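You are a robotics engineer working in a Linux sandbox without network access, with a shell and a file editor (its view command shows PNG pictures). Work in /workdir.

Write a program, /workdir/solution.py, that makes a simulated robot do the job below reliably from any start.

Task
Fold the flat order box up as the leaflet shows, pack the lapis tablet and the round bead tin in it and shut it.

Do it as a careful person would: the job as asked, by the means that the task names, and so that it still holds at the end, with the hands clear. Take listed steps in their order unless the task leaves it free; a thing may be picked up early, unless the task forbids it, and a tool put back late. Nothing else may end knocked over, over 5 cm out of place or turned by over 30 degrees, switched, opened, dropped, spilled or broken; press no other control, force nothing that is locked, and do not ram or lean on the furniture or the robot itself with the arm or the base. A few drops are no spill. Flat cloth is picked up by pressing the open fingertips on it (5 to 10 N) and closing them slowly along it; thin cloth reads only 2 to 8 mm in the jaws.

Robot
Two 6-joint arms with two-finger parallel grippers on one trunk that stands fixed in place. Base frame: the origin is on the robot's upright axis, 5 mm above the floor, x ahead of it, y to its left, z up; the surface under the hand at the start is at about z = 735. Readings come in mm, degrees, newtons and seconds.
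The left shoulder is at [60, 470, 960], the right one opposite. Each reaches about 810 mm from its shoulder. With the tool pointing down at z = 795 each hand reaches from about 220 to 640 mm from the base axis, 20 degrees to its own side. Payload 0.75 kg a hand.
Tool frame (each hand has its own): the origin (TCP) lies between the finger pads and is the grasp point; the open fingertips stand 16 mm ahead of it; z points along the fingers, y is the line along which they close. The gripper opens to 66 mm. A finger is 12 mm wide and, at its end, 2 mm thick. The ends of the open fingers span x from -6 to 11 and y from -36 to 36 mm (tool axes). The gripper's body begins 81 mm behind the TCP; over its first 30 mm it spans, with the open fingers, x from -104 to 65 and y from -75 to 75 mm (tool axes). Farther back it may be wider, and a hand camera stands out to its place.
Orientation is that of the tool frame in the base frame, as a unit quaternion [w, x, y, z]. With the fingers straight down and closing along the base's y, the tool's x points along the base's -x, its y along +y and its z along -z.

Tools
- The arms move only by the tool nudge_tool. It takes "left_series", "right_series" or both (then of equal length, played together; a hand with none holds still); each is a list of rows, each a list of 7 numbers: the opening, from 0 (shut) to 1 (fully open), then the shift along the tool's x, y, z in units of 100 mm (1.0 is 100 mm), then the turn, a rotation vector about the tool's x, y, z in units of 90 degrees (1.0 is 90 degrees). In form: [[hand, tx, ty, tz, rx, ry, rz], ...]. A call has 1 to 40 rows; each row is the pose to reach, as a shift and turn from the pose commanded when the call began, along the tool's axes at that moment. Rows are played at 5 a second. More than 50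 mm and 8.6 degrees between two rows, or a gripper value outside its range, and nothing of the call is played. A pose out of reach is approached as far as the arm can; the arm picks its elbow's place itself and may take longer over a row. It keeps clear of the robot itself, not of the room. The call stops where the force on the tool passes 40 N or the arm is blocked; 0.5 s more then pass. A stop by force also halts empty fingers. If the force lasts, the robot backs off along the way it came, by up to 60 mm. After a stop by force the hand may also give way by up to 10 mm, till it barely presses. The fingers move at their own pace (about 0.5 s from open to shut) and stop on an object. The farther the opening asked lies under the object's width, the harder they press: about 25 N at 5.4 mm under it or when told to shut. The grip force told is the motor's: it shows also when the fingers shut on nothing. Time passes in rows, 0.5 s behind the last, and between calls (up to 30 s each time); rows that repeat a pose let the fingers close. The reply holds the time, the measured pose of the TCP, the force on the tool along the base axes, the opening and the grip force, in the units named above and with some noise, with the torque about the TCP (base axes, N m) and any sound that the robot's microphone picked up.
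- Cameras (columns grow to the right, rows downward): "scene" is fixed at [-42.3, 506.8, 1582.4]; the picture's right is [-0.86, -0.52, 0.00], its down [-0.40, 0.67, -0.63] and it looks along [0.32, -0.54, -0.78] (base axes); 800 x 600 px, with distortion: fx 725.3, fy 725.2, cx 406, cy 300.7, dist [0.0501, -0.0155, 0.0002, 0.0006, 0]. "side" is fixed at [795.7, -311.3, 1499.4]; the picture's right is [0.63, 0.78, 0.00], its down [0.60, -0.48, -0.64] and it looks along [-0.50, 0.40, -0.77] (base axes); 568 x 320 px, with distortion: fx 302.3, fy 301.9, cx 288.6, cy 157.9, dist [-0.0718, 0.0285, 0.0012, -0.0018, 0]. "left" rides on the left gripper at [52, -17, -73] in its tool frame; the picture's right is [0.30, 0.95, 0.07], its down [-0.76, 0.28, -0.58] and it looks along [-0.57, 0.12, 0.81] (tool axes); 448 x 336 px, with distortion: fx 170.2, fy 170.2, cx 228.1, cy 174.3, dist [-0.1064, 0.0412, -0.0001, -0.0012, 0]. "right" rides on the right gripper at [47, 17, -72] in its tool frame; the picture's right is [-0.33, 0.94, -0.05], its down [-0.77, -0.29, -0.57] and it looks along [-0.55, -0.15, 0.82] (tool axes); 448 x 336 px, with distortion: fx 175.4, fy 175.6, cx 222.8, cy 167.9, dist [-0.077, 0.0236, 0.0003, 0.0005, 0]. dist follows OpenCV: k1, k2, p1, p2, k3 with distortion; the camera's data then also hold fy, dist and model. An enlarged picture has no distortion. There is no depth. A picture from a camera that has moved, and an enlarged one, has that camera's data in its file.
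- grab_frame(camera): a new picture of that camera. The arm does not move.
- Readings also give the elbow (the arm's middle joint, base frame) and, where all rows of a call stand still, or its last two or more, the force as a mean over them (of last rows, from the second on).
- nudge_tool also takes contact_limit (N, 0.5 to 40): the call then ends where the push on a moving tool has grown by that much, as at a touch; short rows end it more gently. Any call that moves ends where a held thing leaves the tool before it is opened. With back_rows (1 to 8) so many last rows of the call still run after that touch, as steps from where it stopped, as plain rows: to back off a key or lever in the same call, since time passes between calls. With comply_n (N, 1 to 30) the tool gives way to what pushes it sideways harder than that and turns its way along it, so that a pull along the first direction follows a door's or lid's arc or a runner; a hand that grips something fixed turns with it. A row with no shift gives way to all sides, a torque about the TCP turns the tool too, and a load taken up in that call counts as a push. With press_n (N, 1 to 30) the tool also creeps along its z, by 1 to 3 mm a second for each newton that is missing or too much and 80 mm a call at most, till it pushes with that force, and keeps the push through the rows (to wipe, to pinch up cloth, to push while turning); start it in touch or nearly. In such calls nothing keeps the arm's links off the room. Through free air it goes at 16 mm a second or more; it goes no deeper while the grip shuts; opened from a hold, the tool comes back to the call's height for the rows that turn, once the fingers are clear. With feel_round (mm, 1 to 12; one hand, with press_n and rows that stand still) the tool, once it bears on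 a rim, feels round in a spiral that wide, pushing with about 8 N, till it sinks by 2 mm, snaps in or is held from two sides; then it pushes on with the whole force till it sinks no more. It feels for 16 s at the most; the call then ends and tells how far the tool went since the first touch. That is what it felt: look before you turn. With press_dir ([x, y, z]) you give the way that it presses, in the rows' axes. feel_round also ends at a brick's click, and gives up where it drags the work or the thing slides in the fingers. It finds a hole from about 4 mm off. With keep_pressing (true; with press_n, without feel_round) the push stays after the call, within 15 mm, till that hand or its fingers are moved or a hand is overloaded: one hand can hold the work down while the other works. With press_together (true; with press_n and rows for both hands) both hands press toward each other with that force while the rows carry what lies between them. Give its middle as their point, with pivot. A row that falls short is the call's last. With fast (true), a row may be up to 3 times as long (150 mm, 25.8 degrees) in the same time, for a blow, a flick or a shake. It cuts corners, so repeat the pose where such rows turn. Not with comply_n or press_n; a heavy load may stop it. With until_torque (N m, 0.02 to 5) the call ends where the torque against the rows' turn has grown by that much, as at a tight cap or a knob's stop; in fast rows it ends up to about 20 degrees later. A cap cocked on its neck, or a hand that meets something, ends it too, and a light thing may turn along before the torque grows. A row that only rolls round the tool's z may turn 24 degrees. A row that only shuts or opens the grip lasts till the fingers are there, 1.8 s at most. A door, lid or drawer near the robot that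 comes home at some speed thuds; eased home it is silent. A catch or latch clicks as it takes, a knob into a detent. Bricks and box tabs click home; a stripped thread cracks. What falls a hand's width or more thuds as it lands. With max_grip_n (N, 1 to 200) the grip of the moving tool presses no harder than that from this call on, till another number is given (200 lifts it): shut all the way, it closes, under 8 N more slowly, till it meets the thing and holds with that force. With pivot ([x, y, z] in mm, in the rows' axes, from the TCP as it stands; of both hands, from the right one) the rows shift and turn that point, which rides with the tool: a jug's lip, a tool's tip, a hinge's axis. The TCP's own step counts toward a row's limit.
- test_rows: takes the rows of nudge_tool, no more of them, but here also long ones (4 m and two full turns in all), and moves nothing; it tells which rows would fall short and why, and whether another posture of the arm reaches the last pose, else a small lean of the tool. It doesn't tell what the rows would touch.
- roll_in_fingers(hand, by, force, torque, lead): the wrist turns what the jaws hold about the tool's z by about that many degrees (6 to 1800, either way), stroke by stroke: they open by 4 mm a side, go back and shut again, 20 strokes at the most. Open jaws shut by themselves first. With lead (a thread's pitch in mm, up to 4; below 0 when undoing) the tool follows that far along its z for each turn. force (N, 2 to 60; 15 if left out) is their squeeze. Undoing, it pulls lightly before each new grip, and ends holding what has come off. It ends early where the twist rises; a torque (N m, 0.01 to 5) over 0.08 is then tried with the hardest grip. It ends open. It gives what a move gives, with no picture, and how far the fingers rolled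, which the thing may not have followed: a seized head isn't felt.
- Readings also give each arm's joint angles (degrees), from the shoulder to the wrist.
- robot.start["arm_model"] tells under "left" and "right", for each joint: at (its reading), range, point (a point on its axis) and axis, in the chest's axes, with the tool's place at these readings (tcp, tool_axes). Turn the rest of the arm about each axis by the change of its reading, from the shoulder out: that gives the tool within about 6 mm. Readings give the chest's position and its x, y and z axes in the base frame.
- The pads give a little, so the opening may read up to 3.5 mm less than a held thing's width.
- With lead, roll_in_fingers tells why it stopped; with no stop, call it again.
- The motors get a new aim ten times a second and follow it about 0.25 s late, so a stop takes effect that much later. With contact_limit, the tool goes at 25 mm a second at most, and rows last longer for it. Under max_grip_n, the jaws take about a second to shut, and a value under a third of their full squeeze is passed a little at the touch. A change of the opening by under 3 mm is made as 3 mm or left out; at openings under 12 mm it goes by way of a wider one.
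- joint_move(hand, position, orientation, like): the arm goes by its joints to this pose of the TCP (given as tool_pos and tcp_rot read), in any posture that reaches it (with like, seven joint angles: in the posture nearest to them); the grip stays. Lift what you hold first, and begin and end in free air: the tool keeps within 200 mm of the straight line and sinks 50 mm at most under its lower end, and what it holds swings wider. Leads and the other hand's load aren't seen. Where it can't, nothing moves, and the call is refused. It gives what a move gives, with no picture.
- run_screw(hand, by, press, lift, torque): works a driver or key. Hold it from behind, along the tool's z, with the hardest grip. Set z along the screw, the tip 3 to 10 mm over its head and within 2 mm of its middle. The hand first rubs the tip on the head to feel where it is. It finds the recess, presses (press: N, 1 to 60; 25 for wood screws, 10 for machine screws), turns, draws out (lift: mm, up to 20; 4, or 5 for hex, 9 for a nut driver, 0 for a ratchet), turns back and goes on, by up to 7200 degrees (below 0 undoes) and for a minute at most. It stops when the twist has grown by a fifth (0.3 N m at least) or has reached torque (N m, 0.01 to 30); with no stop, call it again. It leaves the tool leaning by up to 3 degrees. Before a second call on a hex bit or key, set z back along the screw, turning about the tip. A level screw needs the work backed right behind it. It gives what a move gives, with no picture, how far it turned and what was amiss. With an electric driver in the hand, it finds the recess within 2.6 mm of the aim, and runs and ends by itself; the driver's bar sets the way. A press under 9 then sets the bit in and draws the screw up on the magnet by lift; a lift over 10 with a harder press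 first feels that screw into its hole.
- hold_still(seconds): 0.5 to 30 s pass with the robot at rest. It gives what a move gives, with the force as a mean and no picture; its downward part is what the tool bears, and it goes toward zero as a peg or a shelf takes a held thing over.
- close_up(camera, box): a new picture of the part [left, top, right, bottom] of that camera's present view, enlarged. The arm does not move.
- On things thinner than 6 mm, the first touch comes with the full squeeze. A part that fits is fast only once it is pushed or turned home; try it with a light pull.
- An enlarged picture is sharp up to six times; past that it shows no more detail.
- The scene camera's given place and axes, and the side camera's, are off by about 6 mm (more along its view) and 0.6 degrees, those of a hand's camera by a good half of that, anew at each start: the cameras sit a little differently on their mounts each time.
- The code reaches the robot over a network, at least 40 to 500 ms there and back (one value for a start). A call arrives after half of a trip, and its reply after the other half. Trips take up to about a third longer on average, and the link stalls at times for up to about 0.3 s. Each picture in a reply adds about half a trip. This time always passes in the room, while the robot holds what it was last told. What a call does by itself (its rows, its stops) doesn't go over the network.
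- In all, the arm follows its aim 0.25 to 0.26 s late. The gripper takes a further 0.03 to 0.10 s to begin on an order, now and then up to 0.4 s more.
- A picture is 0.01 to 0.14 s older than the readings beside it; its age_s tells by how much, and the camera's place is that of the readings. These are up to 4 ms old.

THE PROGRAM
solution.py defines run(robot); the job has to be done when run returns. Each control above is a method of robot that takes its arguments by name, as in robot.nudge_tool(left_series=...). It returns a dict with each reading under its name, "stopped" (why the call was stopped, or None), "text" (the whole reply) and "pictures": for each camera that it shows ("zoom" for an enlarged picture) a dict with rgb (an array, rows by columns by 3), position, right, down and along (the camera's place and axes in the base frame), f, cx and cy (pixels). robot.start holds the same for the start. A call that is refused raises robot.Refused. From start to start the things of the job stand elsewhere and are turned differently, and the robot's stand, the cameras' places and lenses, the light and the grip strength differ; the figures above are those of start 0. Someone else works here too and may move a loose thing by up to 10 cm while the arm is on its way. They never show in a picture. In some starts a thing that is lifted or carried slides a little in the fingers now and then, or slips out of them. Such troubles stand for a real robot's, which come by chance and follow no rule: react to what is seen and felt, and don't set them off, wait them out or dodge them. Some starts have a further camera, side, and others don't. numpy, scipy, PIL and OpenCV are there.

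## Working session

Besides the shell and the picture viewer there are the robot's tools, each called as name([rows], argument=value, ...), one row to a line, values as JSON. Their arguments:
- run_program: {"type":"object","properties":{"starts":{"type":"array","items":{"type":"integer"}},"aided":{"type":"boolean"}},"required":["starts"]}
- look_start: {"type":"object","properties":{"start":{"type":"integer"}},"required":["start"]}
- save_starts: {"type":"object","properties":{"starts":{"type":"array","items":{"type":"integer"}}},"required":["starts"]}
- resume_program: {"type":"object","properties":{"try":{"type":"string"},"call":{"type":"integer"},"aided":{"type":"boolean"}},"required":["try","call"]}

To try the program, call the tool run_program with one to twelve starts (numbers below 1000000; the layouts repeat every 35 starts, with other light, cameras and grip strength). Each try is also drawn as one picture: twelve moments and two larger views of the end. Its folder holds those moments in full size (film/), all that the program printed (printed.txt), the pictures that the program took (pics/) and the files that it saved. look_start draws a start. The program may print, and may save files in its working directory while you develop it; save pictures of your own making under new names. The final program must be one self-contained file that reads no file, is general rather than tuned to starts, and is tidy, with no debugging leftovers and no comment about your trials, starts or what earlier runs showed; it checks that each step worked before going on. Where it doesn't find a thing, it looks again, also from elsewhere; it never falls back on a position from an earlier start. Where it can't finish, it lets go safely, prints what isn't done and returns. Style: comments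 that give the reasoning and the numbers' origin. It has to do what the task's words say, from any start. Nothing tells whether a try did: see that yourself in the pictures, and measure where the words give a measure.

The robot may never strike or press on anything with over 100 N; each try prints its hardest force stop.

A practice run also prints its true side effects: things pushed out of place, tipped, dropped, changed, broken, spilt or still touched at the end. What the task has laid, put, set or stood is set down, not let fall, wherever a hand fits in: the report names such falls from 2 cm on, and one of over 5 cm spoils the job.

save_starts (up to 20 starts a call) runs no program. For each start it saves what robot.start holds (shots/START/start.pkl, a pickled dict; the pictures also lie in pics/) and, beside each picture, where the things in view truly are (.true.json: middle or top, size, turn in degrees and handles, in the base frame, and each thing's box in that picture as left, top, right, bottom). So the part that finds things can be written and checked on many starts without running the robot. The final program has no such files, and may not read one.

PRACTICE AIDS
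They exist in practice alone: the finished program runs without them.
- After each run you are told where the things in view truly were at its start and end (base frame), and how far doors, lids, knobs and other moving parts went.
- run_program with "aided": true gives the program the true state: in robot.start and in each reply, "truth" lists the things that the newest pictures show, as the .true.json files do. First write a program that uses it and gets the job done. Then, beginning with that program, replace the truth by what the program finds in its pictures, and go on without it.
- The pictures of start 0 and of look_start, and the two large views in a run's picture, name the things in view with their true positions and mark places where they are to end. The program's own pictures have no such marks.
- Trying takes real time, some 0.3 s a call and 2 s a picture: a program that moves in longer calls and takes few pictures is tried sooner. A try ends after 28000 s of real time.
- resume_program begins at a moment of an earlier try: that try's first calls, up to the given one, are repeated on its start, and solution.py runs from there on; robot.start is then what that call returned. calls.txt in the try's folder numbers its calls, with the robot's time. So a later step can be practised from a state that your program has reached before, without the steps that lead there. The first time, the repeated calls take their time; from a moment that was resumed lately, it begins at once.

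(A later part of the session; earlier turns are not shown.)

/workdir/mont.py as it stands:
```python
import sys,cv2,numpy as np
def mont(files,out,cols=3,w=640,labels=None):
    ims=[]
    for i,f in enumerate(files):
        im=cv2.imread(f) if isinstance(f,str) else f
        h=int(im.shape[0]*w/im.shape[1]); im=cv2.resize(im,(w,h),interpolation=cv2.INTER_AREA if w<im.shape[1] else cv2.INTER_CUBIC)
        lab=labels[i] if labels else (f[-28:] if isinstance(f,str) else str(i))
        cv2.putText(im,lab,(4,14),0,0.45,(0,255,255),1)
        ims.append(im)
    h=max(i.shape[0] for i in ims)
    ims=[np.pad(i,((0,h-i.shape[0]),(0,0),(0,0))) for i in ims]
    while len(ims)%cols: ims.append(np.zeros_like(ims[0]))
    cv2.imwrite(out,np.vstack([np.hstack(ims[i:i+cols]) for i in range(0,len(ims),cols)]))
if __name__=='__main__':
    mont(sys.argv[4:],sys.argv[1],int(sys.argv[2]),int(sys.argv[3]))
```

run_program(starts=[3003,6006,7011,8018,9043,10027,11016,12062,13025,14029,15024])

```text
start 3003: the program ran to its end; ended at 989 s after 712 calls; force stops 0; side effects: order box hangs over the edge; picture: runs/093_start3003/film.png
truly, at the start (base frame, mm): flat order box middle [284.0, -236.0, 748.0], turned 140.0 degrees; lapis tablet middle [467.0, -79.0, 755.0], turned -8.0 degrees; flat order box inside top [283.0, -238.0, 749.0], turned 140.0 degrees; round bead tin middle [394.0, 7.0, 755.0], turned 79.0 degrees; order box leaflet middle [462.0, -533.0, 879.0], turned -130.0 degrees; flat order box right front ear middle [268.0, -90.0, 748.0], turned to -0.0 degrees (shut 90.0, open 0.0); flat order box left back ear middle [301.0, -381.0, 748.0], turned to 0.0 degrees (shut 90.0, open 0.0); flat order box left side middle [365.0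, -304.0, 748.0], turned to -0.0 degrees (shut 90.0, open 0.0); flat order box inner wall middle [383.0, -117.0, 748.0], turned to 0.0 degrees (shut 90.0, open 0.0); flat order box wall top middle [366.0, -138.0, 748.0], turned to -0.0 degrees (shut 90.0, open 0.0); flat order box left lid wing middle [230.0, -451.0, 748.0], turned to 0.0 degrees (shut 90.0, open 0.0); flat order box front wall middle [348.0, -159.0, 748.0], turned to -0.0 degrees (shut 90.0, open 0.0); flat order box right side middle [202.0, -169.0, 748.0], turned to -0.0 degrees (shut 90.0, open 0.0); flat order box left front ear middle [431.0, -225.0, 748.0], turned to -0.0 degrees (shut 90.0, open 0.0); flat order box back wall middle [220.0, -314.0, 748.0], turned to -0.0 degrees (shut 90.0, open 0.0); flat order box lid middle [159.0, -388.0, 748.0], turned to 0.0 degrees (shut 90.0, open 0.0)
truly, at the end (base frame, mm): flat order box middle [389.0, 75.0, 748.0], turned -167.0 degrees; lapis tablet middle [364.0, 60.0, 758.0], turned 102.0 degrees; flat order box inside top [390.0, 73.0, 749.0], turned -167.0 degrees; round bead tin middle [424.0, 75.0, 758.0], turned 93.0 degrees; flat order box wall top middle [373.0, 146.0, 796.0], turned to 92.6 degrees (shut 90.0, open 0.0); flat order box front wall middle [372.0, 150.0, 772.0], turned to 89.4 degrees (shut 90.0, open 0.0); order box leaflet middle [462.0, -533.0, 879.0], turned -130.0 degrees; flat order box right front ear middle [322.0, 135.0, 772.0], turned to 89.6 degrees (shut 90.0, open 0.0); flat order box inner wall middle [374.0, 143.0, 772.0], turned to 86.6 degrees (shut 90.0, open 0.0); flat order box lid flap middle [375.0, 139.0, 770.0], turned to 88.3 degrees (shut 90.0, open 0.0); flat order box left front ear middle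 [424.0, 158.0, 772.0], turned to 89.6 degrees (shut 90.0, open 0.0); flat order box lid middle [390.0, 70.0, 793.0], turned to 92.1 degrees (shut 90.0, open 0.0); flat order box right side middle [310.0, 57.0, 772.0], turned to 89.6 degrees (shut 90.0, open 0.0); flat order box right lid wing middle [314.0, 55.0, 774.0], turned to 87.8 degrees (shut 90.0, open 0.0); flat order box left lid wing middle [466.0, 90.0, 774.0], turned to 87.8 degrees (shut 90.0, open 0.0); flat order box left side middle [469.0, 93.0, 772.0], turned to 89.6 degrees (shut 90.0, open 0.0)
truly, parts that move: flat order box right front ear turns from 90 (shut) to 0 (open) degrees: -0 at the start, -6.8 to 165 on the way, 89.6 at the end; flat order box left back ear turns from 90 (shut) to 0 (open) degrees: 0 at the start, -15.7 to 171.9 on the way, 92.7 at the end; flat order box left side turns from 90 (shut) to 0 (open) degrees: -0 at the start, -0 to 141.8 on the way, 89.6 at the end; flat order box inner wall turns from 90 (shut) to 0 (open) degrees: 0 at the start, 0 to 109.3 on the way, 86.6 at the end; flat order box wall top turns from 90 (shut) to 0 (open) degrees: -0 at the start, -0 to 97.8 on the way, 92.6 at the end; flat order box left lid wing turns from 90 (shut) to 0 (open) degrees: 0 at the start, 0 to 106.3 on the way, 87.8 at the end; flat order box front wall turns from 90 (shut) to 0 (open) degrees: -0 at the start, -0 to 90.6 on the way, 89.4 at the end; flat order box right side turns from 90 (shut) to 0 (open) degrees: -0 at the start, -0 to 137.8 on the way, 89.6 at the end
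The box is folded, packed and shut.

start 6006: the program ran to its end; ended at 1273 s after 754 calls; force stops 0; side effects: none; picture: runs/093_start6006/film.png
truly, at the start (base frame, mm): flat order box middle [426.0, -161.0, 749.0], turned -169.0 degrees; lapis tablet middle [359.0, 92.0, 756.0], turned 180.0 degrees; flat order box inside top [426.0, -163.0, 751.0], turned -169.0 degrees; round bead tin middle [609.0, -50.0, 757.0], turned -17.0 degrees; flat order box lid middle [463.0, -354.0, 749.0], turned to 0.0 degrees (shut 90.0, open 0.0); flat order box lid flap middle [480.0, -443.0, 749.0], turned to 0.0 degrees (shut 90.0, open 0.0); flat order box left lid wing middle [557.0, -339.0, 749.0], turned to 0.0 degrees (shut 90.0, open 0.0); flat order box right lid wing middle [370.0, -375.0, 749.0], turned to 0.0 degrees (shut 90.0, open 0.0); flat order box back wall middle [445.0, -260.0, 749.0], turned to -0.0 degrees (shut 90.0, open 0.0); flat order box left back ear middle [548.0, -240.0, 749.0], turned to 0.0 degrees (shut 90.0, open 0.0); flat order box right back ear middle [341.0, -279.0, 749.0], turned to 0.0 degrees (shut 90.0, open 0.0); order box leaflet middle [750.0, -312.0, 880.0], turned -90.0 degrees; flat order box left side middle [530.0, -141.0, 749.0], turned to -0.0 degrees (shut 90.0, open 0.0); flat order box right side middle [322.0, -181.0, 749.0], turned to -0.0 degrees (shut 90.0, open 0.0); flat order box inner wall middle [397.0, -9.0, 749.0], turned to 0.0 degrees (shut 90.0, open 0.0); flat order box right front ear middle [303.0, -80.0, 749.0], turned to -0.0 degrees (shut 90.0, open 0.0)
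truly, at the end (base frame, mm): flat order box middle [368.0, 90.0, 749.0], turned -168.0 degrees; lapis tablet middle [344.0, 78.0, 759.0], turned 103.0 degrees; flat order box inside top [369.0, 89.0, 751.0], turned -168.0 degrees; round bead tin middle [400.0, 92.0, 760.0], turned -128.0 degrees; flat order box wall top middle [353.0, 162.0, 797.0], turned to 92.7 degrees (shut 90.0, open 0.0); flat order box front wall middle [352.0, 166.0, 773.0], turned to 89.4 degrees (shut 90.0, open 0.0); flat order box inner wall middle [354.0, 159.0, 773.0], turned to 86.5 degrees (shut 90.0, open 0.0); flat order box lid flap middle [354.0, 155.0, 771.0], turned to 88.3 degrees (shut 90.0, open 0.0); flat order box right front ear middle [302.0, 151.0, 773.0], turned to 89.6 degrees (shut 90.0, open 0.0); flat order box lid middle [369.0, 86.0, 794.0], turned to 92.0 degrees (shut 90.0, open 0.0); flat order box left lid wing middle [445.0, 104.0, 776.0], turned to 87.8 degrees (shut 90.0, open 0.0); flat order box left side middle [448.0, 107.0, 773.0], turned to 89.6 degrees (shut 90.0, open 0.0); flat order box right lid wing middle [293.0, 72.0, 776.0], turned to 87.8 degrees (shut 90.0, open 0.0); flat order box right side middle [288.0, 73.0, 773.0], turned to 89.6 degrees (shut 90.0, open 0.0); flat order box left back ear middle [437.0, 32.0, 773.0], turned to 94.5 degrees (shut 90.0, open 0.0); flat order box back wall middle [384.0, 16.0, 773.0], turned to 90.6 degrees (shut 90.0, open 0.0)
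truly, parts that move: flat order box lid turns from 90 (shut) to 0 (open) degrees: 0 at the start, -3.2 to 92 on the way, 92 at the end; flat order box lid flap turns from 90 (shut) to 0 (open) degrees: 0 at the start, 0 to 148.9 on the way, 88.3 at the end; flat order box left lid wing turns from 90 (shut) to 0 (open) degrees: 0 at the start, 0 to 112.8 on the way, 87.8 at the end; flat order box right lid wing turns from 90 (shut) to 0 (open) degrees: 0 at the start, 0 to 107.3 on the way, 87.8 at the end; flat order box back wall turns from 90 (shut) to 0 (open) degrees: -0 at the start, -1.1 to 90.7 on the way, 90.6 at the end; flat order box left back ear turns from 90 (shut) to 0 (open) degrees: 0 at the start, -1.2 to 172 on the way, 94.5 at the end; flat order box right back ear turns from 90 (shut) to 0 (open) degrees: 0 at the start, -11.7 to 172 on the way, 93.7 at the end; flat order box left side turns from 90 (shut) to 0 (open) degrees: -0 at the start, -0 to 134.9 on the way, 89.6 at the end
The box is folded, packed and shut.

start 7011: the program ran to its end; ended at 990 s after 694 calls; force stops 0; side effects: none; picture: runs/093_start7011/film.png
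truly, at the start (base frame, mm): flat order box middle [486.0, -186.0, 741.0], turned 173.0 degrees; lapis tablet middle [602.0, 97.0, 747.0], turned -120.0 degrees; flat order box inside top [486.0, -188.0, 742.0], turned 173.0 degrees; round bead tin middle [467.0, 156.0, 748.0], turned -127.0 degrees; flat order box right side middle [381.0, -174.0, 741.0], turned to -0.0 degrees (shut 90.0, open 0.0); flat order box right back ear middle [369.0, -273.0, 741.0], turned to 0.0 degrees (shut 90.0, open 0.0); flat order box right front ear middle [394.0, -72.0, 741.0], turned to -0.0 degrees (shut 90.0, open 0.0); flat order box back wall middle [474.0, -286.0, 741.0], turned to -0.0 degrees (shut 90.0, open 0.0); flat order box front wall middle [498.0, -86.0, 741.0], turned to -0.0 degrees (shut 90.0, open 0.0); flat order box wall top middle [502.0, -59.0, 741.0], turned to -0.0 degrees (shut 90.0, open 0.0); flat order box inner wall middle [505.0, -32.0, 741.0], turned to 0.0 degrees (shut 90.0, open 0.0); flat order box right lid wing middle [368.0, -373.0, 741.0], turned to 0.0 degrees (shut 90.0, open 0.0); flat order box left side middle [591.0, -199.0, 741.0], turned to -0.0 degrees (shut 90.0, open 0.0); flat order box lid middle [462.0, -381.0, 741.0], turned to 0.0 degrees (shut 90.0, open 0.0); flat order box left back ear middle [579.0, -299.0, 741.0], turned to 0.0 degrees (shut 90.0, open 0.0); flat order box left front ear middle [603.0, -98.0, 741.0], turned to -0.0 degrees (shut 90.0, open 0.0)
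truly, at the end (base frame, mm): flat order box middle [372.0, 94.0, 741.0], turned -173.0 degrees; lapis tablet middle [344.0, 84.0, 750.0], turned -80.0 degrees; round bead tin middle [407.0, 94.0, 751.0], turned -119.0 degrees; flat order box wall top middle [363.0, 167.0, 788.0], turned to 92.3 degrees (shut 90.0, open 0.0); flat order box front wall middle [362.0, 170.0, 765.0], turned to 89.4 degrees (shut 90.0, open 0.0); flat order box right front ear middle [311.0, 160.0, 765.0], turned to 89.6 degrees (shut 90.0, open 0.0); flat order box inner wall middle [363.0, 163.0, 765.0], turned to 86.9 degrees (shut 90.0, open 0.0); flat order box lid flap middle [364.0, 160.0, 762.0], turned to 88.2 degrees (shut 90.0, open 0.0); flat order box left front ear middle [415.0, 173.0, 765.0], turned to 89.6 degrees (shut 90.0, open 0.0); flat order box lid middle [373.0, 89.0, 785.0], turned to 92.1 degrees (shut 90.0, open 0.0); flat order box right side middle [291.0, 84.0, 765.0], turned to 89.7 degrees (shut 90.0, open 0.0); flat order box right lid wing middle [295.0, 82.0, 767.0], turned to 87.8 degrees (shut 90.0, open 0.0); flat order box left lid wing middle [449.0, 101.0, 767.0], turned to 87.8 degrees (shut 90.0, open 0.0); flat order box left side middle [453.0, 104.0, 765.0], turned to 89.7 degrees (shut 90.0, open 0.0); flat order box right back ear middle [327.0, 17.0, 765.0], turned to 94.9 degrees (shut 90.0, open 0.0); flat order box back wall middle [381.0, 18.0, 765.0], turned to 90.6 degrees (shut 90.0, open 0.0)
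truly, parts that move: flat order box right side turns from 90 (shut) to 0 (open) degrees: -0 at the start, -0 to 141.8 on the way, 89.7 at the end; flat order box right back ear turns from 90 (shut) to 0 (open) degrees: 0 at the start, -16 to 172 on the way, 94.9 at the end; flat order box right front ear turns from 90 (shut) to 0 (open) degrees: -0 at the start, -16.1 to 165 on the way, 89.6 at the end; flat order box back wall turns from 90 (shut) to 0 (open) degrees: -0 at the start, -1.2 to 90.7 on the way, 90.6 at the end; flat order box front wall turns from 90 (shut) to 0 (open) degrees: -0 at the start, -0 to 90.5 on the way, 89.4 at the end; flat order box wall top turns from 90 (shut) to 0 (open) degrees: -0 at the start, -0 to 96.3 on the way, 92.3 at the end; flat order box inner wall turns from 90 (shut) to 0 (open) degrees: 0 at the start, 0 to 112.5 on the way, 86.9 at the end; flat order box right lid wing turns from 90 (shut) to 0 (open) degrees: 0 at the start, 0 to 106.7 on the way, 87.8 at the end
The box is folded, packed and shut.

start 8018: the program ran to its end; ended at 922 s after 704 calls; force stops 0; side effects: none; picture: runs/093_start8018/film.png
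truly, at the start (base frame, mm): flat order box middle [468.0, -221.0, 751.0], turned 146.0 degrees; lapis tablet middle [392.0, 131.0, 758.0], turned 170.0 degrees; flat order box inside top [467.0, -222.0, 753.0], turned 146.0 degrees; round bead tin middle [287.0, 61.0, 759.0], turned 57.0 degrees; flat order box back wall middle [411.0, -304.0, 751.0], turned to -0.0 degrees (shut 90.0, open 0.0); flat order box lid middle [357.0, -383.0, 751.0], turned to 0.0 degrees (shut 90.0, open 0.0); flat order box right back ear middle [324.0, -244.0, 751.0], turned to 0.0 degrees (shut 90.0, open 0.0); flat order box right lid wing middle [276.0, -331.0, 751.0], turned to 0.0 degrees (shut 90.0, open 0.0); flat order box left back ear middle [498.0, -363.0, 751.0], turned to 0.0 degrees (shut 90.0, open 0.0); flat order box left lid wing middle [434.0, -439.0, 751.0], turned to 0.0 degrees (shut 90.0, open 0.0); flat order box right side middle [381.0, -161.0, 751.0], turned to 0.0 degrees (shut 90.0, open 0.0); flat order box lid flap middle [305.0, -458.0, 751.0], turned to 0.0 degrees (shut 90.0, open 0.0); flat order box right front ear middle [439.0, -77.0, 751.0], turned to -0.0 degrees (shut 90.0, open 0.0); flat order box left side middle [555.0, -281.0, 751.0], turned to -0.0 degrees (shut 90.0, open 0.0); flat order box front wall middle [525.0, -138.0, 751.0], turned to -0.0 degrees (shut 90.0, open 0.0); flat order box wall top middle [540.0, -115.0, 751.0], turned to -0.0 degrees (shut 90.0, open 0.0)
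truly, at the end (base frame, mm): flat order box middle [365.0, 90.0, 751.0], turned -171.0 degrees; lapis tablet middle [339.0, 79.0, 761.0], turned 98.0 degrees; flat order box inside top [365.0, 88.0, 753.0], turned -171.0 degrees; round bead tin middle [397.0, 89.0, 762.0], turned 65.0 degrees; flat order box wall top middle [353.0, 162.0, 799.0], turned to 93.7 degrees (shut 90.0, open 0.0); flat order box front wall middle [353.0, 166.0, 776.0], turned to 89.4 degrees (shut 90.0, open 0.0); flat order box inner wall middle [354.0, 159.0, 775.0], turned to 85.4 degrees (shut 90.0, open 0.0); flat order box right front ear middle [302.0, 154.0, 776.0], turned to 89.6 degrees (shut 90.0, open 0.0); flat order box lid flap middle [354.0, 155.0, 773.0], turned to 88.3 degrees (shut 90.0, open 0.0); flat order box left front ear middle [405.0, 171.0, 776.0], turned to 89.6 degrees (shut 90.0, open 0.0); flat order box lid middle [366.0, 85.0, 796.0], turned to 92.0 degrees (shut 90.0, open 0.0); flat order box right lid wing middle [288.0, 75.0, 778.0], turned to 87.8 degrees (shut 90.0, open 0.0); flat order box right side middle [284.0, 77.0, 776.0], turned to 89.7 degrees (shut 90.0, open 0.0); flat order box left lid wing middle [442.0, 100.0, 778.0], turned to 87.8 degrees (shut 90.0, open 0.0); flat order box left side middle [446.0, 103.0, 776.0], turned to 89.6 degrees (shut 90.0, open 0.0); flat order box right back ear middle [322.0, 11.0, 776.0], turned to 94.1 degrees (shut 90.0, open 0.0)
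truly, parts that move: flat order box back wall turns from 90 (shut) to 0 (open) degrees: -0 at the start, -1.3 to 90.7 on the way, 90.7 at the end; flat order box lid turns from 90 (shut) to 0 (open) degrees: 0 at the start, -3.2 to 92 on the way, 92 at the end; flat order box right back ear turns from 90 (shut) to 0 (open) degrees: 0 at the start, -11.3 to 172 on the way, 94.1 at the end; flat order box right lid wing turns from 90 (shut) to 0 (open) degrees: 0 at the start, 0 to 106 on the way, 87.8 at the end; flat order box left back ear turns from 90 (shut) to 0 (open) degrees: 0 at the start, -18.3 to 172 on the way, 93.7 at the end; flat order box left lid wing turns from 90 (shut) to 0 (open) degrees: 0 at the start, 0 to 104.7 on the way, 87.8 at the end; flat order box right side turns from 90 (shut) to 0 (open) degrees: 0 at the start, 0 to 139.9 on the way, 89.7 at the end; flat order box lid flap turns from 90 (shut) to 0 (open) degrees: 0 at the start, 0 to 149 on the way, 88.3 at the end
The box is folded, packed and shut.

start 9043: the program ran to its end; ended at 1153 s after 702 calls; force stops 0; side effects: none; picture: runs/093_start9043/film.png
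truly, at the start (base frame, mm): flat order box middle [329.0, -47.0, 734.0], turned 134.0 degrees; lapis tablet middle [371.0, 180.0, 742.0], turned 76.0 degrees; flat order box inside top [327.0, -48.0, 736.0], turned 134.0 degrees; round bead tin middle [245.0, 172.0, 742.0], turned -162.0 degrees; flat order box left side middle [402.0, -124.0, 734.0], turned to -0.0 degrees (shut 90.0, open 0.0); flat order box back wall middle [256.0, -117.0, 734.0], turned to -0.0 degrees (shut 90.0, open 0.0); flat order box left back ear middle [329.0, -193.0, 734.0], turned to 0.0 degrees (shut 90.0, open 0.0); flat order box front wall middle [401.0, 22.0, 734.0], turned to -0.0 degrees (shut 90.0, open 0.0); flat order box left front ear middle [476.0, -53.0, 734.0], turned to -0.0 degrees (shut 90.0, open 0.0); flat order box right side middle [256.0, 29.0, 734.0], turned to 0.0 degrees (shut 90.0, open 0.0); flat order box lid middle [187.0, -183.0, 734.0], turned to -0.0 degrees (shut 90.0, open 0.0); flat order box left lid wing middle [250.0, -254.0, 734.0], turned to 0.0 degrees (shut 90.0, open 0.0); flat order box right back ear middle [183.0, -40.0, 734.0], turned to 0.0 degrees (shut 90.0, open 0.0); flat order box wall top middle [421.0, 41.0, 734.0], turned to -0.0 degrees (shut 90.0, open 0.0); flat order box inner wall middle [441.0, 60.0, 734.0], turned to 0.0 degrees (shut 90.0, open 0.0); flat order box right front ear middle [330.0, 100.0, 734.0], turned to -0.0 degrees (shut 90.0, open 0.0)
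truly, at the end (base frame, mm): flat order box middle [378.0, 81.0, 734.0], turned -173.0 degrees; lapis tablet middle [349.0, 72.0, 745.0], turned 100.0 degrees; flat order box inside top [378.0, 79.0, 736.0], turned -173.0 degrees; round bead tin middle [416.0, 80.0, 745.0], turned -153.0 degrees; flat order box wall top middle [368.0, 154.0, 782.0], turned to 93.9 degrees (shut 90.0, open 0.0); flat order box front wall middle [368.0, 157.0, 758.0], turned to 89.4 degrees (shut 90.0, open 0.0); flat order box right front ear middle [316.0, 147.0, 758.0], turned to 89.6 degrees (shut 90.0, open 0.0); flat order box inner wall middle [369.0, 150.0, 758.0], turned to 85.3 degrees (shut 90.0, open 0.0); flat order box lid flap middle [369.0, 147.0, 756.0], turned to 88.1 degrees (shut 90.0, open 0.0); flat order box left front ear middle [420.0, 160.0, 758.0], turned to 89.6 degrees (shut 90.0, open 0.0); flat order box lid middle [379.0, 76.0, 779.0], turned to 92.2 degrees (shut 90.0, open 0.0); flat order box right side middle [297.0, 70.0, 758.0], turned to 89.6 degrees (shut 90.0, open 0.0); flat order box right lid wing middle [301.0, 68.0, 760.0], turned to 87.8 degrees (shut 90.0, open 0.0); flat order box left lid wing middle [455.0, 88.0, 760.0], turned to 87.8 degrees (shut 90.0, open 0.0); flat order box left side middle [459.0, 91.0, 758.0], turned to 89.6 degrees (shut 90.0, open 0.0); order box leaflet middle [673.0, -272.0, 865.0], turned -83.0 degrees
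truly, parts that move: flat order box left side turns from 90 (shut) to 0 (open) degrees: -0 at the start, -0 to 141.1 on the way, 89.6 at the end; flat order box back wall turns from 90 (shut) to 0 (open) degrees: -0 at the start, -1.2 to 90.6 on the way, 90.6 at the end; flat order box left back ear turns from 90 (shut) to 0 (open) degrees: 0 at the start, -13.8 to 172 on the way, 92.4 at the end; flat order box front wall turns from 90 (shut) to 0 (open) degrees: -0 at the start, -0 to 90.5 on the way, 89.4 at the end; flat order box left front ear turns from 90 (shut) to 0 (open) degrees: -0 at the start, -13.9 to 165.6 on the way, 89.6 at the end; flat order box right side turns from 90 (shut) to 0 (open) degrees: 0 at the start, 0 to 139.8 on the way, 89.6 at the end; flat order box lid turns from 90 (shut) to 0 (open) degrees: -0 at the start, -3.2 to 92.2 on the way, 92.2 at the end; flat order box left lid wing turns from 90 (shut) to 0 (open) degrees: 0 at the start, 0 to 109.9 on the way, 87.8 at the end
The box is folded, packed and shut.

start 10027: the program ran to its end; ended at 1207 s after 851 calls; force stops 1, the hardest at 40 N; side effects: none; picture: runs/093_start10027/film.png
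truly, at the start (base frame, mm): flat order box middle [386.0, -225.0, 747.0], turned -151.0 degrees; lapis tablet middle [599.0, 21.0, 753.0], turned -34.0 degrees; flat order box inside top [387.0, -226.0, 748.0], turned -151.0 degrees; round bead tin middle [411.0, 29.0, 754.0], turned -127.0 degrees; flat order box back wall middle [434.0, -313.0, 747.0], turned to -0.0 degrees (shut 90.0, open 0.0); flat order box right side middle [293.0, -276.0, 747.0], turned to -0.0 degrees (shut 90.0, open 0.0); flat order box left side middle [479.0, -174.0, 747.0], turned to -0.0 degrees (shut 90.0, open 0.0); flat order box front wall middle [338.0, -136.0, 747.0], turned to -0.0 degrees (shut 90.0, open 0.0); flat order box right back ear middle [342.0, -363.0, 747.0], turned to 0.0 degrees (shut 90.0, open 0.0); flat order box left back ear middle [527.0, -262.0, 747.0], turned to 0.0 degrees (shut 90.0, open 0.0); flat order box wall top middle [325.0, -112.0, 747.0], turned to -0.0 degrees (shut 90.0, open 0.0); flat order box right front ear middle [244.0, -186.0, 747.0], turned to -0.0 degrees (shut 90.0, open 0.0); flat order box left front ear middle [429.0, -84.0, 747.0], turned to -0.0 degrees (shut 90.0, open 0.0); flat order box inner wall middle [312.0, -89.0, 747.0], turned to 0.0 degrees (shut 90.0, open 0.0); flat order box lid middle [480.0, -397.0, 747.0], turned to 0.0 degrees (shut 90.0, open 0.0); flat order box right lid wing middle [398.0, -445.0, 747.0], turned to 0.0 degrees (shut 90.0, open 0.0)
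truly, at the end (base frame, mm): flat order box middle [378.0, 87.0, 747.0], turned -170.0 degrees; lapis tablet middle [351.0, 78.0, 756.0], turned -80.0 degrees; round bead tin middle [414.0, 89.0, 757.0], turned -177.0 degrees; flat order box wall top middle [365.0, 159.0, 795.0], turned to 90.8 degrees (shut 90.0, open 0.0); flat order box front wall middle [365.0, 163.0, 771.0], turned to 89.4 degrees (shut 90.0, open 0.0); flat order box inner wall middle [366.0, 156.0, 771.0], turned to 88.3 degrees (shut 90.0, open 0.0); flat order box lid flap middle [366.0, 152.0, 769.0], turned to 88.2 degrees (shut 90.0, open 0.0); flat order box lid middle [379.0, 83.0, 791.0], turned to 92.1 degrees (shut 90.0, open 0.0); flat order box right side middle [298.0, 73.0, 771.0], turned to 89.6 degrees (shut 90.0, open 0.0); flat order box right lid wing middle [302.0, 71.0, 773.0], turned to 87.8 degrees (shut 90.0, open 0.0); flat order box left lid wing middle [455.0, 98.0, 773.0], turned to 87.8 degrees (shut 90.0, open 0.0); flat order box left side middle [458.0, 101.0, 771.0], turned to 89.6 degrees (shut 90.0, open 0.0); flat order box right back ear middle [337.0, 7.0, 771.0], turned to 92.7 degrees (shut 90.0, open 0.0); flat order box back wall middle [391.0, 12.0, 771.0], turned to 90.5 degrees (shut 90.0, open 0.0); flat order box left back ear middle [445.0, 26.0, 771.0], turned to 92.7 degrees (shut 90.0, open 0.0); order box leaflet middle [710.0, -340.0, 878.0], turned -93.0 degrees
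truly, parts that move: flat order box back wall turns from 90 (shut) to 0 (open) degrees: -0 at the start, -1.3 to 90.7 on the way, 90.5 at the end; flat order box right side turns from 90 (shut) to 0 (open) degrees: -0 at the start, -0 to 134.7 on the way, 89.6 at the end; flat order box left side turns from 90 (shut) to 0 (open) degrees: -0 at the start, -0 to 133.5 on the way, 89.6 at the end; flat order box front wall turns from 90 (shut) to 0 (open) degrees: -0 at the start, -0 to 90.6 on the way, 89.4 at the end; flat order box right back ear turns from 90 (shut) to 0 (open) degrees: 0 at the start, -1 to 168.2 on the way, 92.7 at the end; flat order box left back ear turns from 90 (shut) to 0 (open) degrees: 0 at the start, 0 to 168 on the way, 92.7 at the end; flat order box wall top turns from 90 (shut) to 0 (open) degrees: -0 at the start, -0 to 97.5 on the way, 90.8 at the end; flat order box right front ear turns from 90 (shut) to 0 (open) degrees: -0 at the start, -1 to 164.9 on the way, 89.6 at the end
tablet: the tablet keeps getting away
The box is folded, packed and shut.

start 11016: the program ran to its end; ended at 1405 s after 737 calls; force stops 0; side effects: none; picture: runs/093_start11016/film.png
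truly, at the start (base frame, mm): flat order box middle [424.0, -234.0, 735.0], turned 144.0 degrees; lapis tablet middle [570.0, 107.0, 742.0], turned 92.0 degrees; flat order box inside top [423.0, -236.0, 736.0], turned 144.0 degrees; round bead tin middle [452.0, -8.0, 743.0], turned 62.0 degrees; flat order box back wall middle [364.0, -316.0, 735.0], turned to -0.0 degrees (shut 90.0, open 0.0); flat order box right back ear middle [279.0, -253.0, 735.0], turned to 0.0 degrees (shut 90.0, open 0.0); flat order box left back ear middle [449.0, -378.0, 735.0], turned to 0.0 degrees (shut 90.0, open 0.0); flat order box right side middle [339.0, -172.0, 735.0], turned to 0.0 degrees (shut 90.0, open 0.0); flat order box left side middle [509.0, -297.0, 735.0], turned to -0.0 degrees (shut 90.0, open 0.0); flat order box lid middle [307.0, -392.0, 735.0], turned to 0.0 degrees (shut 90.0, open 0.0); flat order box front wall middle [484.0, -153.0, 735.0], turned to -0.0 degrees (shut 90.0, open 0.0); flat order box right lid wing middle [229.0, -338.0, 735.0], turned to 0.0 degrees (shut 90.0, open 0.0); flat order box left lid wing middle [382.0, -451.0, 735.0], turned to 0.0 degrees (shut 90.0, open 0.0); flat order box wall top middle [500.0, -131.0, 735.0], turned to -0.0 degrees (shut 90.0, open 0.0); flat order box right front ear middle [400.0, -89.0, 735.0], turned to -0.0 degrees (shut 90.0, open 0.0); flat order box left front ear middle [569.0, -215.0, 735.0], turned to -0.0 degrees (shut 90.0, open 0.0)
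truly, at the end (base frame, mm): flat order box middle [361.0, 93.0, 735.0], turned -168.0 degrees; lapis tablet middle [335.0, 80.0, 745.0], turned -77.0 degrees; round bead tin middle [399.0, 94.0, 746.0], turned -76.0 degrees; flat order box wall top middle [347.0, 165.0, 783.0], turned to 93.0 degrees (shut 90.0, open 0.0); flat order box front wall middle [346.0, 168.0, 759.0], turned to 89.4 degrees (shut 90.0, open 0.0); flat order box inner wall middle [347.0, 161.0, 759.0], turned to 86.1 degrees (shut 90.0, open 0.0); flat order box lid flap middle [348.0, 158.0, 760.0], turned to 88.6 degrees (shut 90.0, open 0.0); flat order box lid middle [362.0, 88.0, 781.0], turned to 91.5 degrees (shut 90.0, open 0.0); flat order box left lid wing middle [438.0, 106.0, 763.0], turned to 87.7 degrees (shut 90.0, open 0.0); flat order box left side middle [442.0, 110.0, 759.0], turned to 89.5 degrees (shut 90.0, open 0.0); flat order box right lid wing middle [286.0, 75.0, 763.0], turned to 87.7 degrees (shut 90.0, open 0.0); flat order box right side middle [281.0, 77.0, 759.0], turned to 89.5 degrees (shut 90.0, open 0.0); flat order box left back ear middle [429.0, 34.0, 759.0], turned to 94.3 degrees (shut 90.0, open 0.0); flat order box right back ear middle [322.0, 12.0, 759.0], turned to 94.1 degrees (shut 90.0, open 0.0); flat order box back wall middle [377.0, 18.0, 759.0], turned to 89.9 degrees (shut 90.0, open 0.0)
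truly, parts that move: flat order box back wall turns from 90 (shut) to 0 (open) degrees: -0 at the start, -1.2 to 90.7 on the way, 89.9 at the end; flat order box right back ear turns from 90 (shut) to 0 (open) degrees: 0 at the start, -9 to 172 on the way, 94.1 at the end; flat order box left back ear turns from 90 (shut) to 0 (open) degrees: 0 at the start, -20 to 172 on the way, 94.3 at the end; flat order box right side turns from 90 (shut) to 0 (open) degrees: 0 at the start, 0 to 138.8 on the way, 89.5 at the end; flat order box left side turns from 90 (shut) to 0 (open) degrees: -0 at the start, -0 to 143.3 on the way, 89.5 at the end; flat order box lid turns from 90 (shut) to 0 (open) degrees: 0 at the start, -3.2 to 91.5 on the way, 91.5 at the end; flat order box front wall turns from 90 (shut) to 0 (open) degrees: -0 at the start, -0 to 90.5 on the way, 89.4 at the end; flat order box right lid wing turns from 90 (shut) to 0 (open) degrees: 0 at the start, 0 to 102 on the way, 87.7 at the end
The box is folded, packed and shut.

start 12062: the program ran to its end; ended at 1124 s after 683 calls; force stops 0; side effects: none; picture: runs/093_start12062/film.png
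truly, at the start (base frame, mm): flat order box middle [358.0, -9.0, 732.0], turned -162.0 degrees; lapis tablet middle [365.0, 224.0, 739.0], turned 65.0 degrees; flat order box inside top [358.0, -11.0, 733.0], turned -162.0 degrees; round bead tin middle [536.0, 193.0, 740.0], turned 164.0 degrees; flat order box back wall middle [389.0, -105.0, 732.0], turned to -0.0 degrees (shut 90.0, open 0.0); flat order box right side middle [257.0, -42.0, 732.0], turned to -0.0 degrees (shut 90.0, open 0.0); flat order box front wall middle [326.0, 86.0, 732.0], turned to -0.0 degrees (shut 90.0, open 0.0); flat order box left side middle [458.0, 24.0, 732.0], turned to -0.0 degrees (shut 90.0, open 0.0); flat order box right back ear middle [289.0, -137.0, 732.0], turned to 0.0 degrees (shut 90.0, open 0.0); flat order box wall top middle [318.0, 112.0, 732.0], turned to -0.0 degrees (shut 90.0, open 0.0); flat order box left back ear middle [489.0, -72.0, 732.0], turned to 0.0 degrees (shut 90.0, open 0.0); flat order box right front ear middle [225.0, 55.0, 732.0], turned to -0.0 degrees (shut 90.0, open 0.0); flat order box inner wall middle [309.0, 138.0, 732.0], turned to 0.0 degrees (shut 90.0, open 0.0); flat order box left front ear middle [426.0, 121.0, 732.0], turned to -0.0 degrees (shut 90.0, open 0.0); flat order box lid middle [419.0, -196.0, 732.0], turned to 0.0 degrees (shut 90.0, open 0.0); flat order box right lid wing middle [329.0, -228.0, 732.0], turned to 0.0 degrees (shut 90.0, open 0.0)
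truly, at the end (base frame, mm): flat order box middle [375.0, 99.0, 732.0], turned -172.0 degrees; lapis tablet middle [348.0, 92.0, 742.0], turned -82.0 degrees; flat order box inside top [375.0, 98.0, 733.0], turned -172.0 degrees; round bead tin middle [413.0, 97.0, 743.0], turned 113.0 degrees; flat order box wall top middle [366.0, 172.0, 780.0], turned to 93.6 degrees (shut 90.0, open 0.0); flat order box front wall middle [365.0, 176.0, 756.0], turned to 89.4 degrees (shut 90.0, open 0.0); flat order box right front ear middle [314.0, 165.0, 756.0], turned to 89.6 degrees (shut 90.0, open 0.0); flat order box inner wall middle [366.0, 169.0, 756.0], turned to 85.5 degrees (shut 90.0, open 0.0); flat order box lid flap middle [367.0, 165.0, 754.0], turned to 88.2 degrees (shut 90.0, open 0.0); flat order box left front ear middle [418.0, 179.0, 756.0], turned to 89.6 degrees (shut 90.0, open 0.0); flat order box lid middle [376.0, 95.0, 777.0], turned to 92.1 degrees (shut 90.0, open 0.0); flat order box right side middle [294.0, 89.0, 756.0], turned to 89.6 degrees (shut 90.0, open 0.0); flat order box right lid wing middle [298.0, 87.0, 758.0], turned to 87.8 degrees (shut 90.0, open 0.0); flat order box left lid wing middle [453.0, 107.0, 758.0], turned to 87.8 degrees (shut 90.0, open 0.0); flat order box left side middle [456.0, 110.0, 756.0], turned to 89.6 degrees (shut 90.0, open 0.0); flat order box right back ear middle [330.0, 22.0, 756.0], turned to 94.0 degrees (shut 90.0, open 0.0)
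truly, parts that move: flat order box back wall turns from 90 (shut) to 0 (open) degrees: -0 at the start, -1.2 to 90.7 on the way, 90.6 at the end; flat order box right side turns from 90 (shut) to 0 (open) degrees: -0 at the start, -0 to 141 on the way, 89.6 at the end; flat order box front wall turns from 90 (shut) to 0 (open) degrees: -0 at the start, -0 to 90.6 on the way, 89.4 at the end; flat order box left side turns from 90 (shut) to 0 (open) degrees: -0 at the start, -0 to 128.9 on the way, 89.6 at the end; flat order box right back ear turns from 90 (shut) to 0 (open) degrees: 0 at the start, -13.5 to 167.9 on the way, 94 at the end; flat order box wall top turns from 90 (shut) to 0 (open) degrees: -0 at the start, -0 to 97 on the way, 93.6 at the end; flat order box left back ear turns from 90 (shut) to 0 (open) degrees: 0 at the start, 0 to 166.4 on the way, 92.9 at the end; flat order box right front ear turns from 90 (shut) to 0 (open) degrees: -0 at the start, -13.6 to 163.9 on the way, 89.6 at the end
far side: not in place yet
The box is folded, packed and shut.

start 13025: the program ran to its end; ended at 968 s after 722 calls; force stops 0; side effects: none; picture: runs/093_start13025/film.png
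truly, at the start (base frame, mm): flat order box middle [381.0, -269.0, 745.0], turned -179.0 degrees; lapis tablet middle [438.0, 49.0, 752.0], turned 157.0 degrees; flat order box inside top [381.0, -271.0, 747.0], turned -179.0 degrees; round bead tin middle [345.0, 101.0, 753.0], turned 118.0 degrees; flat order box left back ear middle [489.0, -367.0, 745.0], turned to 0.0 degrees (shut 90.0, open 0.0); flat order box back wall middle [383.0, -370.0, 745.0], turned to -0.0 degrees (shut 90.0, open 0.0); flat order box left side middle [487.0, -266.0, 745.0], turned to -0.0 degrees (shut 90.0, open 0.0); flat order box inner wall middle [377.0, -114.0, 745.0], turned to 0.0 degrees (shut 90.0, open 0.0); flat order box wall top middle [378.0, -141.0, 745.0], turned to -0.0 degrees (shut 90.0, open 0.0); flat order box left lid wing middle [481.0, -466.0, 745.0], turned to 0.0 degrees (shut 90.0, open 0.0); flat order box lid middle [386.0, -465.0, 745.0], turned to 0.0 degrees (shut 90.0, open 0.0); flat order box front wall middle [378.0, -168.0, 745.0], turned to -0.0 degrees (shut 90.0, open 0.0); flat order box right front ear middle [273.0, -169.0, 745.0], turned to -0.0 degrees (shut 90.0, open 0.0); flat order box left front ear middle [484.0, -164.0, 745.0], turned to -0.0 degrees (shut 90.0, open 0.0); flat order box right back ear middle [278.0, -372.0, 745.0], turned to 0.0 degrees (shut 90.0, open 0.0); order box leaflet middle [713.0, -245.0, 876.0], turned -88.0 degrees
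truly, at the end (base frame, mm): flat order box middle [357.0, 100.0, 745.0], turned -174.0 degrees; lapis tablet middle [329.0, 90.0, 755.0], turned 96.0 degrees; flat order box inside top [357.0, 99.0, 747.0], turned -174.0 degrees; round bead tin middle [392.0, 97.0, 756.0], turned 124.0 degrees; flat order box wall top middle [349.0, 173.0, 793.0], turned to 93.0 degrees (shut 90.0, open 0.0); flat order box front wall middle [349.0, 177.0, 769.0], turned to 89.4 degrees (shut 90.0, open 0.0); flat order box right front ear middle [297.0, 168.0, 769.0], turned to 89.6 degrees (shut 90.0, open 0.0); flat order box inner wall middle [349.0, 170.0, 769.0], turned to 86.1 degrees (shut 90.0, open 0.0); flat order box lid flap middle [350.0, 166.0, 767.0], turned to 88.1 degrees (shut 90.0, open 0.0); flat order box left front ear middle [401.0, 179.0, 769.0], turned to 89.6 degrees (shut 90.0, open 0.0); flat order box lid middle [357.0, 96.0, 790.0], turned to 92.2 degrees (shut 90.0, open 0.0); flat order box right side middle [276.0, 92.0, 769.0], turned to 89.7 degrees (shut 90.0, open 0.0); flat order box right lid wing middle [280.0, 90.0, 771.0], turned to 87.8 degrees (shut 90.0, open 0.0); flat order box left lid wing middle [434.0, 106.0, 771.0], turned to 87.8 degrees (shut 90.0, open 0.0); flat order box left side middle [438.0, 109.0, 769.0], turned to 89.8 degrees (shut 90.0, open 0.0); flat order box right back ear middle [310.0, 23.0, 769.0], turned to 93.8 degrees (shut 90.0, open 0.0)
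truly, parts that move: flat order box left back ear turns from 90 (shut) to 0 (open) degrees: 0 at the start, -12.2 to 172 on the way, 97.7 at the end; flat order box back wall turns from 90 (shut) to 0 (open) degrees: -0 at the start, -1.2 to 90.7 on the way, 90.5 at the end; flat order box left side turns from 90 (shut) to 0 (open) degrees: -0 at the start, -0 to 140.4 on the way, 89.8 at the end; flat order box inner wall turns from 90 (shut) to 0 (open) degrees: 0 at the start, 0 to 108 on the way, 86.1 at the end; flat order box wall top turns from 90 (shut) to 0 (open) degrees: -0 at the start, -0 to 97 on the way, 93 at the end; flat order box left lid wing turns from 90 (shut) to 0 (open) degrees: 0 at the start, 0 to 101.7 on the way, 87.8 at the end; flat order box lid turns from 90 (shut) to 0 (open) degrees: 0 at the start, -3.2 to 92.2 on the way, 92.2 at the end; flat order box front wall turns from 90 (shut) to 0 (open) degrees: -0 at the start, -0 to 90.6 on the way, 89.4 at the end
The box is folded, packed and shut.

start 14029: the program ran to its end; ended at 1100 s after 663 calls; force stops 0; side effects: none; picture: runs/093_start14029/film.png
truly, at the start (base frame, mm): flat order box middle [406.0, -220.0, 748.0], turned 168.0 degrees; lapis tablet middle [300.0, 98.0, 755.0], turned -84.0 degrees; flat order box inside top [405.0, -221.0, 750.0], turned 168.0 degrees; round bead tin middle [361.0, 42.0, 756.0], turned -93.0 degrees; flat order box back wall middle [385.0, -318.0, 748.0], turned to -0.0 degrees (shut 90.0, open 0.0); flat order box left back ear middle [488.0, -339.0, 748.0], turned to 0.0 degrees (shut 90.0, open 0.0); flat order box left side middle [509.0, -241.0, 748.0], turned to -0.0 degrees (shut 90.0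, open 0.0); flat order box lid middle [365.0, -412.0, 748.0], turned to 0.0 degrees (shut 90.0, open 0.0); flat order box right back ear middle [282.0, -296.0, 748.0], turned to 0.0 degrees (shut 90.0, open 0.0); flat order box right side middle [302.0, -198.0, 748.0], turned to -0.0 degrees (shut 90.0, open 0.0); flat order box left lid wing middle [458.0, -434.0, 748.0], turned to 0.0 degrees (shut 90.0, open 0.0); flat order box right lid wing middle [271.0, -395.0, 748.0], turned to 0.0 degrees (shut 90.0, open 0.0); flat order box front wall middle [426.0, -121.0, 748.0], turned to -0.0 degrees (shut 90.0, open 0.0); flat order box left front ear middle [530.0, -141.0, 748.0], turned to -0.0 degrees (shut 90.0, open 0.0); flat order box wall top middle [432.0, -94.0, 748.0], turned to -0.0 degrees (shut 90.0, open 0.0); flat order box lid flap middle [347.0, -501.0, 748.0], turned to 0.0 degrees (shut 90.0, open 0.0)
truly, at the end (base frame, mm): flat order box middle [371.0, 86.0, 748.0], turned -173.0 degrees; lapis tablet middle [343.0, 80.0, 758.0], turned -82.0 degrees; round bead tin middle [405.0, 85.0, 759.0], turned -89.0 degrees; flat order box wall top middle [362.0, 159.0, 796.0], turned to 94.0 degrees (shut 90.0, open 0.0); flat order box front wall middle [362.0, 162.0, 772.0], turned to 89.4 degrees (shut 90.0, open 0.0); flat order box inner wall middle [363.0, 155.0, 772.0], turned to 85.1 degrees (shut 90.0, open 0.0); flat order box lid flap middle [363.0, 152.0, 770.0], turned to 88.2 degrees (shut 90.0, open 0.0); flat order box lid middle [371.0, 82.0, 793.0], turned to 92.1 degrees (shut 90.0, open 0.0); flat order box right side middle [290.0, 76.0, 772.0], turned to 89.7 degrees (shut 90.0, open 0.0); flat order box right lid wing middle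 [294.0, 75.0, 775.0], turned to 87.8 degrees (shut 90.0, open 0.0); flat order box left lid wing middle [448.0, 93.0, 775.0], turned to 87.8 degrees (shut 90.0, open 0.0); flat order box left side middle [452.0, 96.0, 772.0], turned to 89.7 degrees (shut 90.0, open 0.0); flat order box right back ear middle [325.0, 9.0, 772.0], turned to 94.1 degrees (shut 90.0, open 0.0); flat order box back wall middle [380.0, 10.0, 772.0], turned to 90.6 degrees (shut 90.0, open 0.0); flat order box left back ear middle [434.0, 22.0, 772.0], turned to 93.8 degrees (shut 90.0, open 0.0); order box leaflet middle [700.0, -337.0, 879.0], turned -105.0 degrees
truly, parts that move: flat order box back wall turns from 90 (shut) to 0 (open) degrees: -0 at the start, -1.1 to 90.7 on the way, 90.6 at the end; flat order box left back ear turns from 90 (shut) to 0 (open) degrees: 0 at the start, -17.6 to 172 on the way, 93.8 at the end; flat order box left side turns from 90 (shut) to 0 (open) degrees: -0 at the start, -0 to 142.4 on the way, 89.7 at the end; flat order box lid turns from 90 (shut) to 0 (open) degrees: 0 at the start, -3.2 to 92.1 on the way, 92.1 at the end; flat order box right back ear turns from 90 (shut) to 0 (open) degrees: 0 at the start, -14.9 to 172 on the way, 94.1 at the end; flat order box right side turns from 90 (shut) to 0 (open) degrees: -0 at the start, -0 to 141.7 on the way, 89.7 at the end; flat order box left lid wing turns from 90 (shut) to 0 (open) degrees: 0 at the start, 0 to 103.6 on the way, 87.8 at the end; flat order box right lid wing turns from 90 (shut) to 0 (open) degrees: 0 at the start, 0 to 108.6 on the way, 87.8 at the end
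The box is folded, packed and shut.

start 15024: the program ran to its end; ended at 1056 s after 687 calls; force stops 0; side effects: none; picture: runs/093_start15024/film.png
truly, at the start (base frame, mm): flat order box middle [417.0, 31.0, 750.0], turned -165.0 degrees; lapis tablet middle [358.0, 269.0, 757.0], turned 155.0 degrees; flat order box inside top [418.0, 30.0, 752.0], turned -165.0 degrees; round bead tin middle [311.0, 345.0, 757.0], turned 99.0 degrees; flat order box right side middle [315.0, 4.0, 750.0], turned to -0.0 degrees (shut 90.0, open 0.0); flat order box right back ear middle [341.0, -93.0, 750.0], turned to 0.0 degrees (shut 90.0, open 0.0); flat order box right front ear middle [289.0, 103.0, 750.0], turned to -0.0 degrees (shut 90.0, open 0.0); flat order box back wall middle [443.0, -66.0, 750.0], turned to -0.0 degrees (shut 90.0, open 0.0); flat order box front wall middle [391.0, 129.0, 750.0], turned to -0.0 degrees (shut 90.0, open 0.0); flat order box wall top middle [384.0, 155.0, 750.0], turned to -0.0 degrees (shut 90.0, open 0.0); flat order box inner wall middle [377.0, 181.0, 750.0], turned to 0.0 degrees (shut 90.0, open 0.0); flat order box left side middle [519.0, 59.0, 750.0], turned to -0.0 degrees (shut 90.0, open 0.0); flat order box left back ear middle [545.0, -38.0, 750.0], turned to 0.0 degrees (shut 90.0, open 0.0); flat order box right lid wing middle [377.0, -186.0, 750.0], turned to 0.0 degrees (shut 90.0, open 0.0); flat order box left front ear middle [492.0, 158.0, 750.0], turned to -0.0 degrees (shut 90.0, open 0.0); flat order box lid middle [468.0, -158.0, 750.0], turned to 0.0 degrees (shut 90.0, open 0.0)
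truly, at the end (base frame, mm): flat order box middle [364.0, 95.0, 750.0], turned -171.0 degrees; lapis tablet middle [335.0, 84.0, 760.0], turned 97.0 degrees; flat order box inside top [364.0, 93.0, 752.0], turned -171.0 degrees; round bead tin middle [400.0, 95.0, 760.0], turned 108.0 degrees; flat order box wall top middle [352.0, 167.0, 798.0], turned to 94.0 degrees (shut 90.0, open 0.0); flat order box front wall middle [352.0, 171.0, 774.0], turned to 89.4 degrees (shut 90.0, open 0.0); flat order box inner wall middle [353.0, 164.0, 774.0], turned to 85.1 degrees (shut 90.0, open 0.0); flat order box lid flap middle [354.0, 160.0, 775.0], turned to 89.4 degrees (shut 90.0, open 0.0); flat order box lid middle [364.0, 90.0, 796.0], turned to 90.9 degrees (shut 90.0, open 0.0); flat order box right lid wing middle [287.0, 81.0, 778.0], turned to 87.8 degrees (shut 90.0, open 0.0); flat order box right side middle [283.0, 82.0, 774.0], turned to 89.7 degrees (shut 90.0, open 0.0); flat order box left side middle [444.0, 107.0, 774.0], turned to 89.6 degrees (shut 90.0, open 0.0); flat order box right back ear middle [321.0, 16.0, 774.0], turned to 93.8 degrees (shut 90.0, open 0.0); flat order box back wall middle [375.0, 19.0, 774.0], turned to 90.4 degrees (shut 90.0, open 0.0); flat order box left back ear middle [429.0, 32.0, 774.0], turned to 93.5 degrees (shut 90.0, open 0.0)
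truly, parts that move: flat order box right side turns from 90 (shut) to 0 (open) degrees: -0 at the start, -0 to 143.3 on the way, 89.7 at the end; flat order box right back ear turns from 90 (shut) to 0 (open) degrees: 0 at the start, -20.3 to 169.1 on the way, 93.8 at the end; flat order box right front ear turns from 90 (shut) to 0 (open) degrees: -0 at the start, -20.4 to 164.2 on the way, 89.6 at the end; flat order box back wall turns from 90 (shut) to 0 (open) degrees: -0 at the start, -1.3 to 90.7 on the way, 90.4 at the end; flat order box front wall turns from 90 (shut) to 0 (open) degrees: -0 at the start, -0 to 90.5 on the way, 89.4 at the end; flat order box wall top turns from 90 (shut) to 0 (open) degrees: -0 at the start, -0 to 97.8 on the way, 94 at the end; flat order box inner wall turns from 90 (shut) to 0 (open) degrees: 0 at the start, 0 to 100.9 on the way, 85.1 at the end; flat order box left side turns from 90 (shut) to 0 (open) degrees: -0 at the start, -0 to 134.1 on the way, 89.6 at the end
The box is folded, packed and shut.
```

```bash
cd /workdir && cp solution.py old/solution_run93.py; ls runs/093_start3003/film runs/093_start10027/film | tr '\n' ' '; a=(runs/093_start3003/film/*); b=(runs/093_start10027/film/*); python3 mont.py tmp/m.jpg 3 420 $(ls runs/093_start3003/film/* | sed -n '12p') $(ls runs/093_start10027/film/* | sed -n '2,6p')
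```

```text
runs/093_start10027/film: 00_0s.png 01_35s.png 02_84s.png 03_135s.png 04_204s.png 05_292s.png 06_411s.png 07_570s.png 08_740s.png 09_912s.png 10_1072s.png 11_1207s.png  runs/093_start3003/film: 00_0s.png 01_35s.png 02_83s.png 03_124s.png 04_188s.png 05_260s.png 06_324s.png 07_443s.png 08_612s.png 09_756s.png 10_886s.png 11_989s.png 
```

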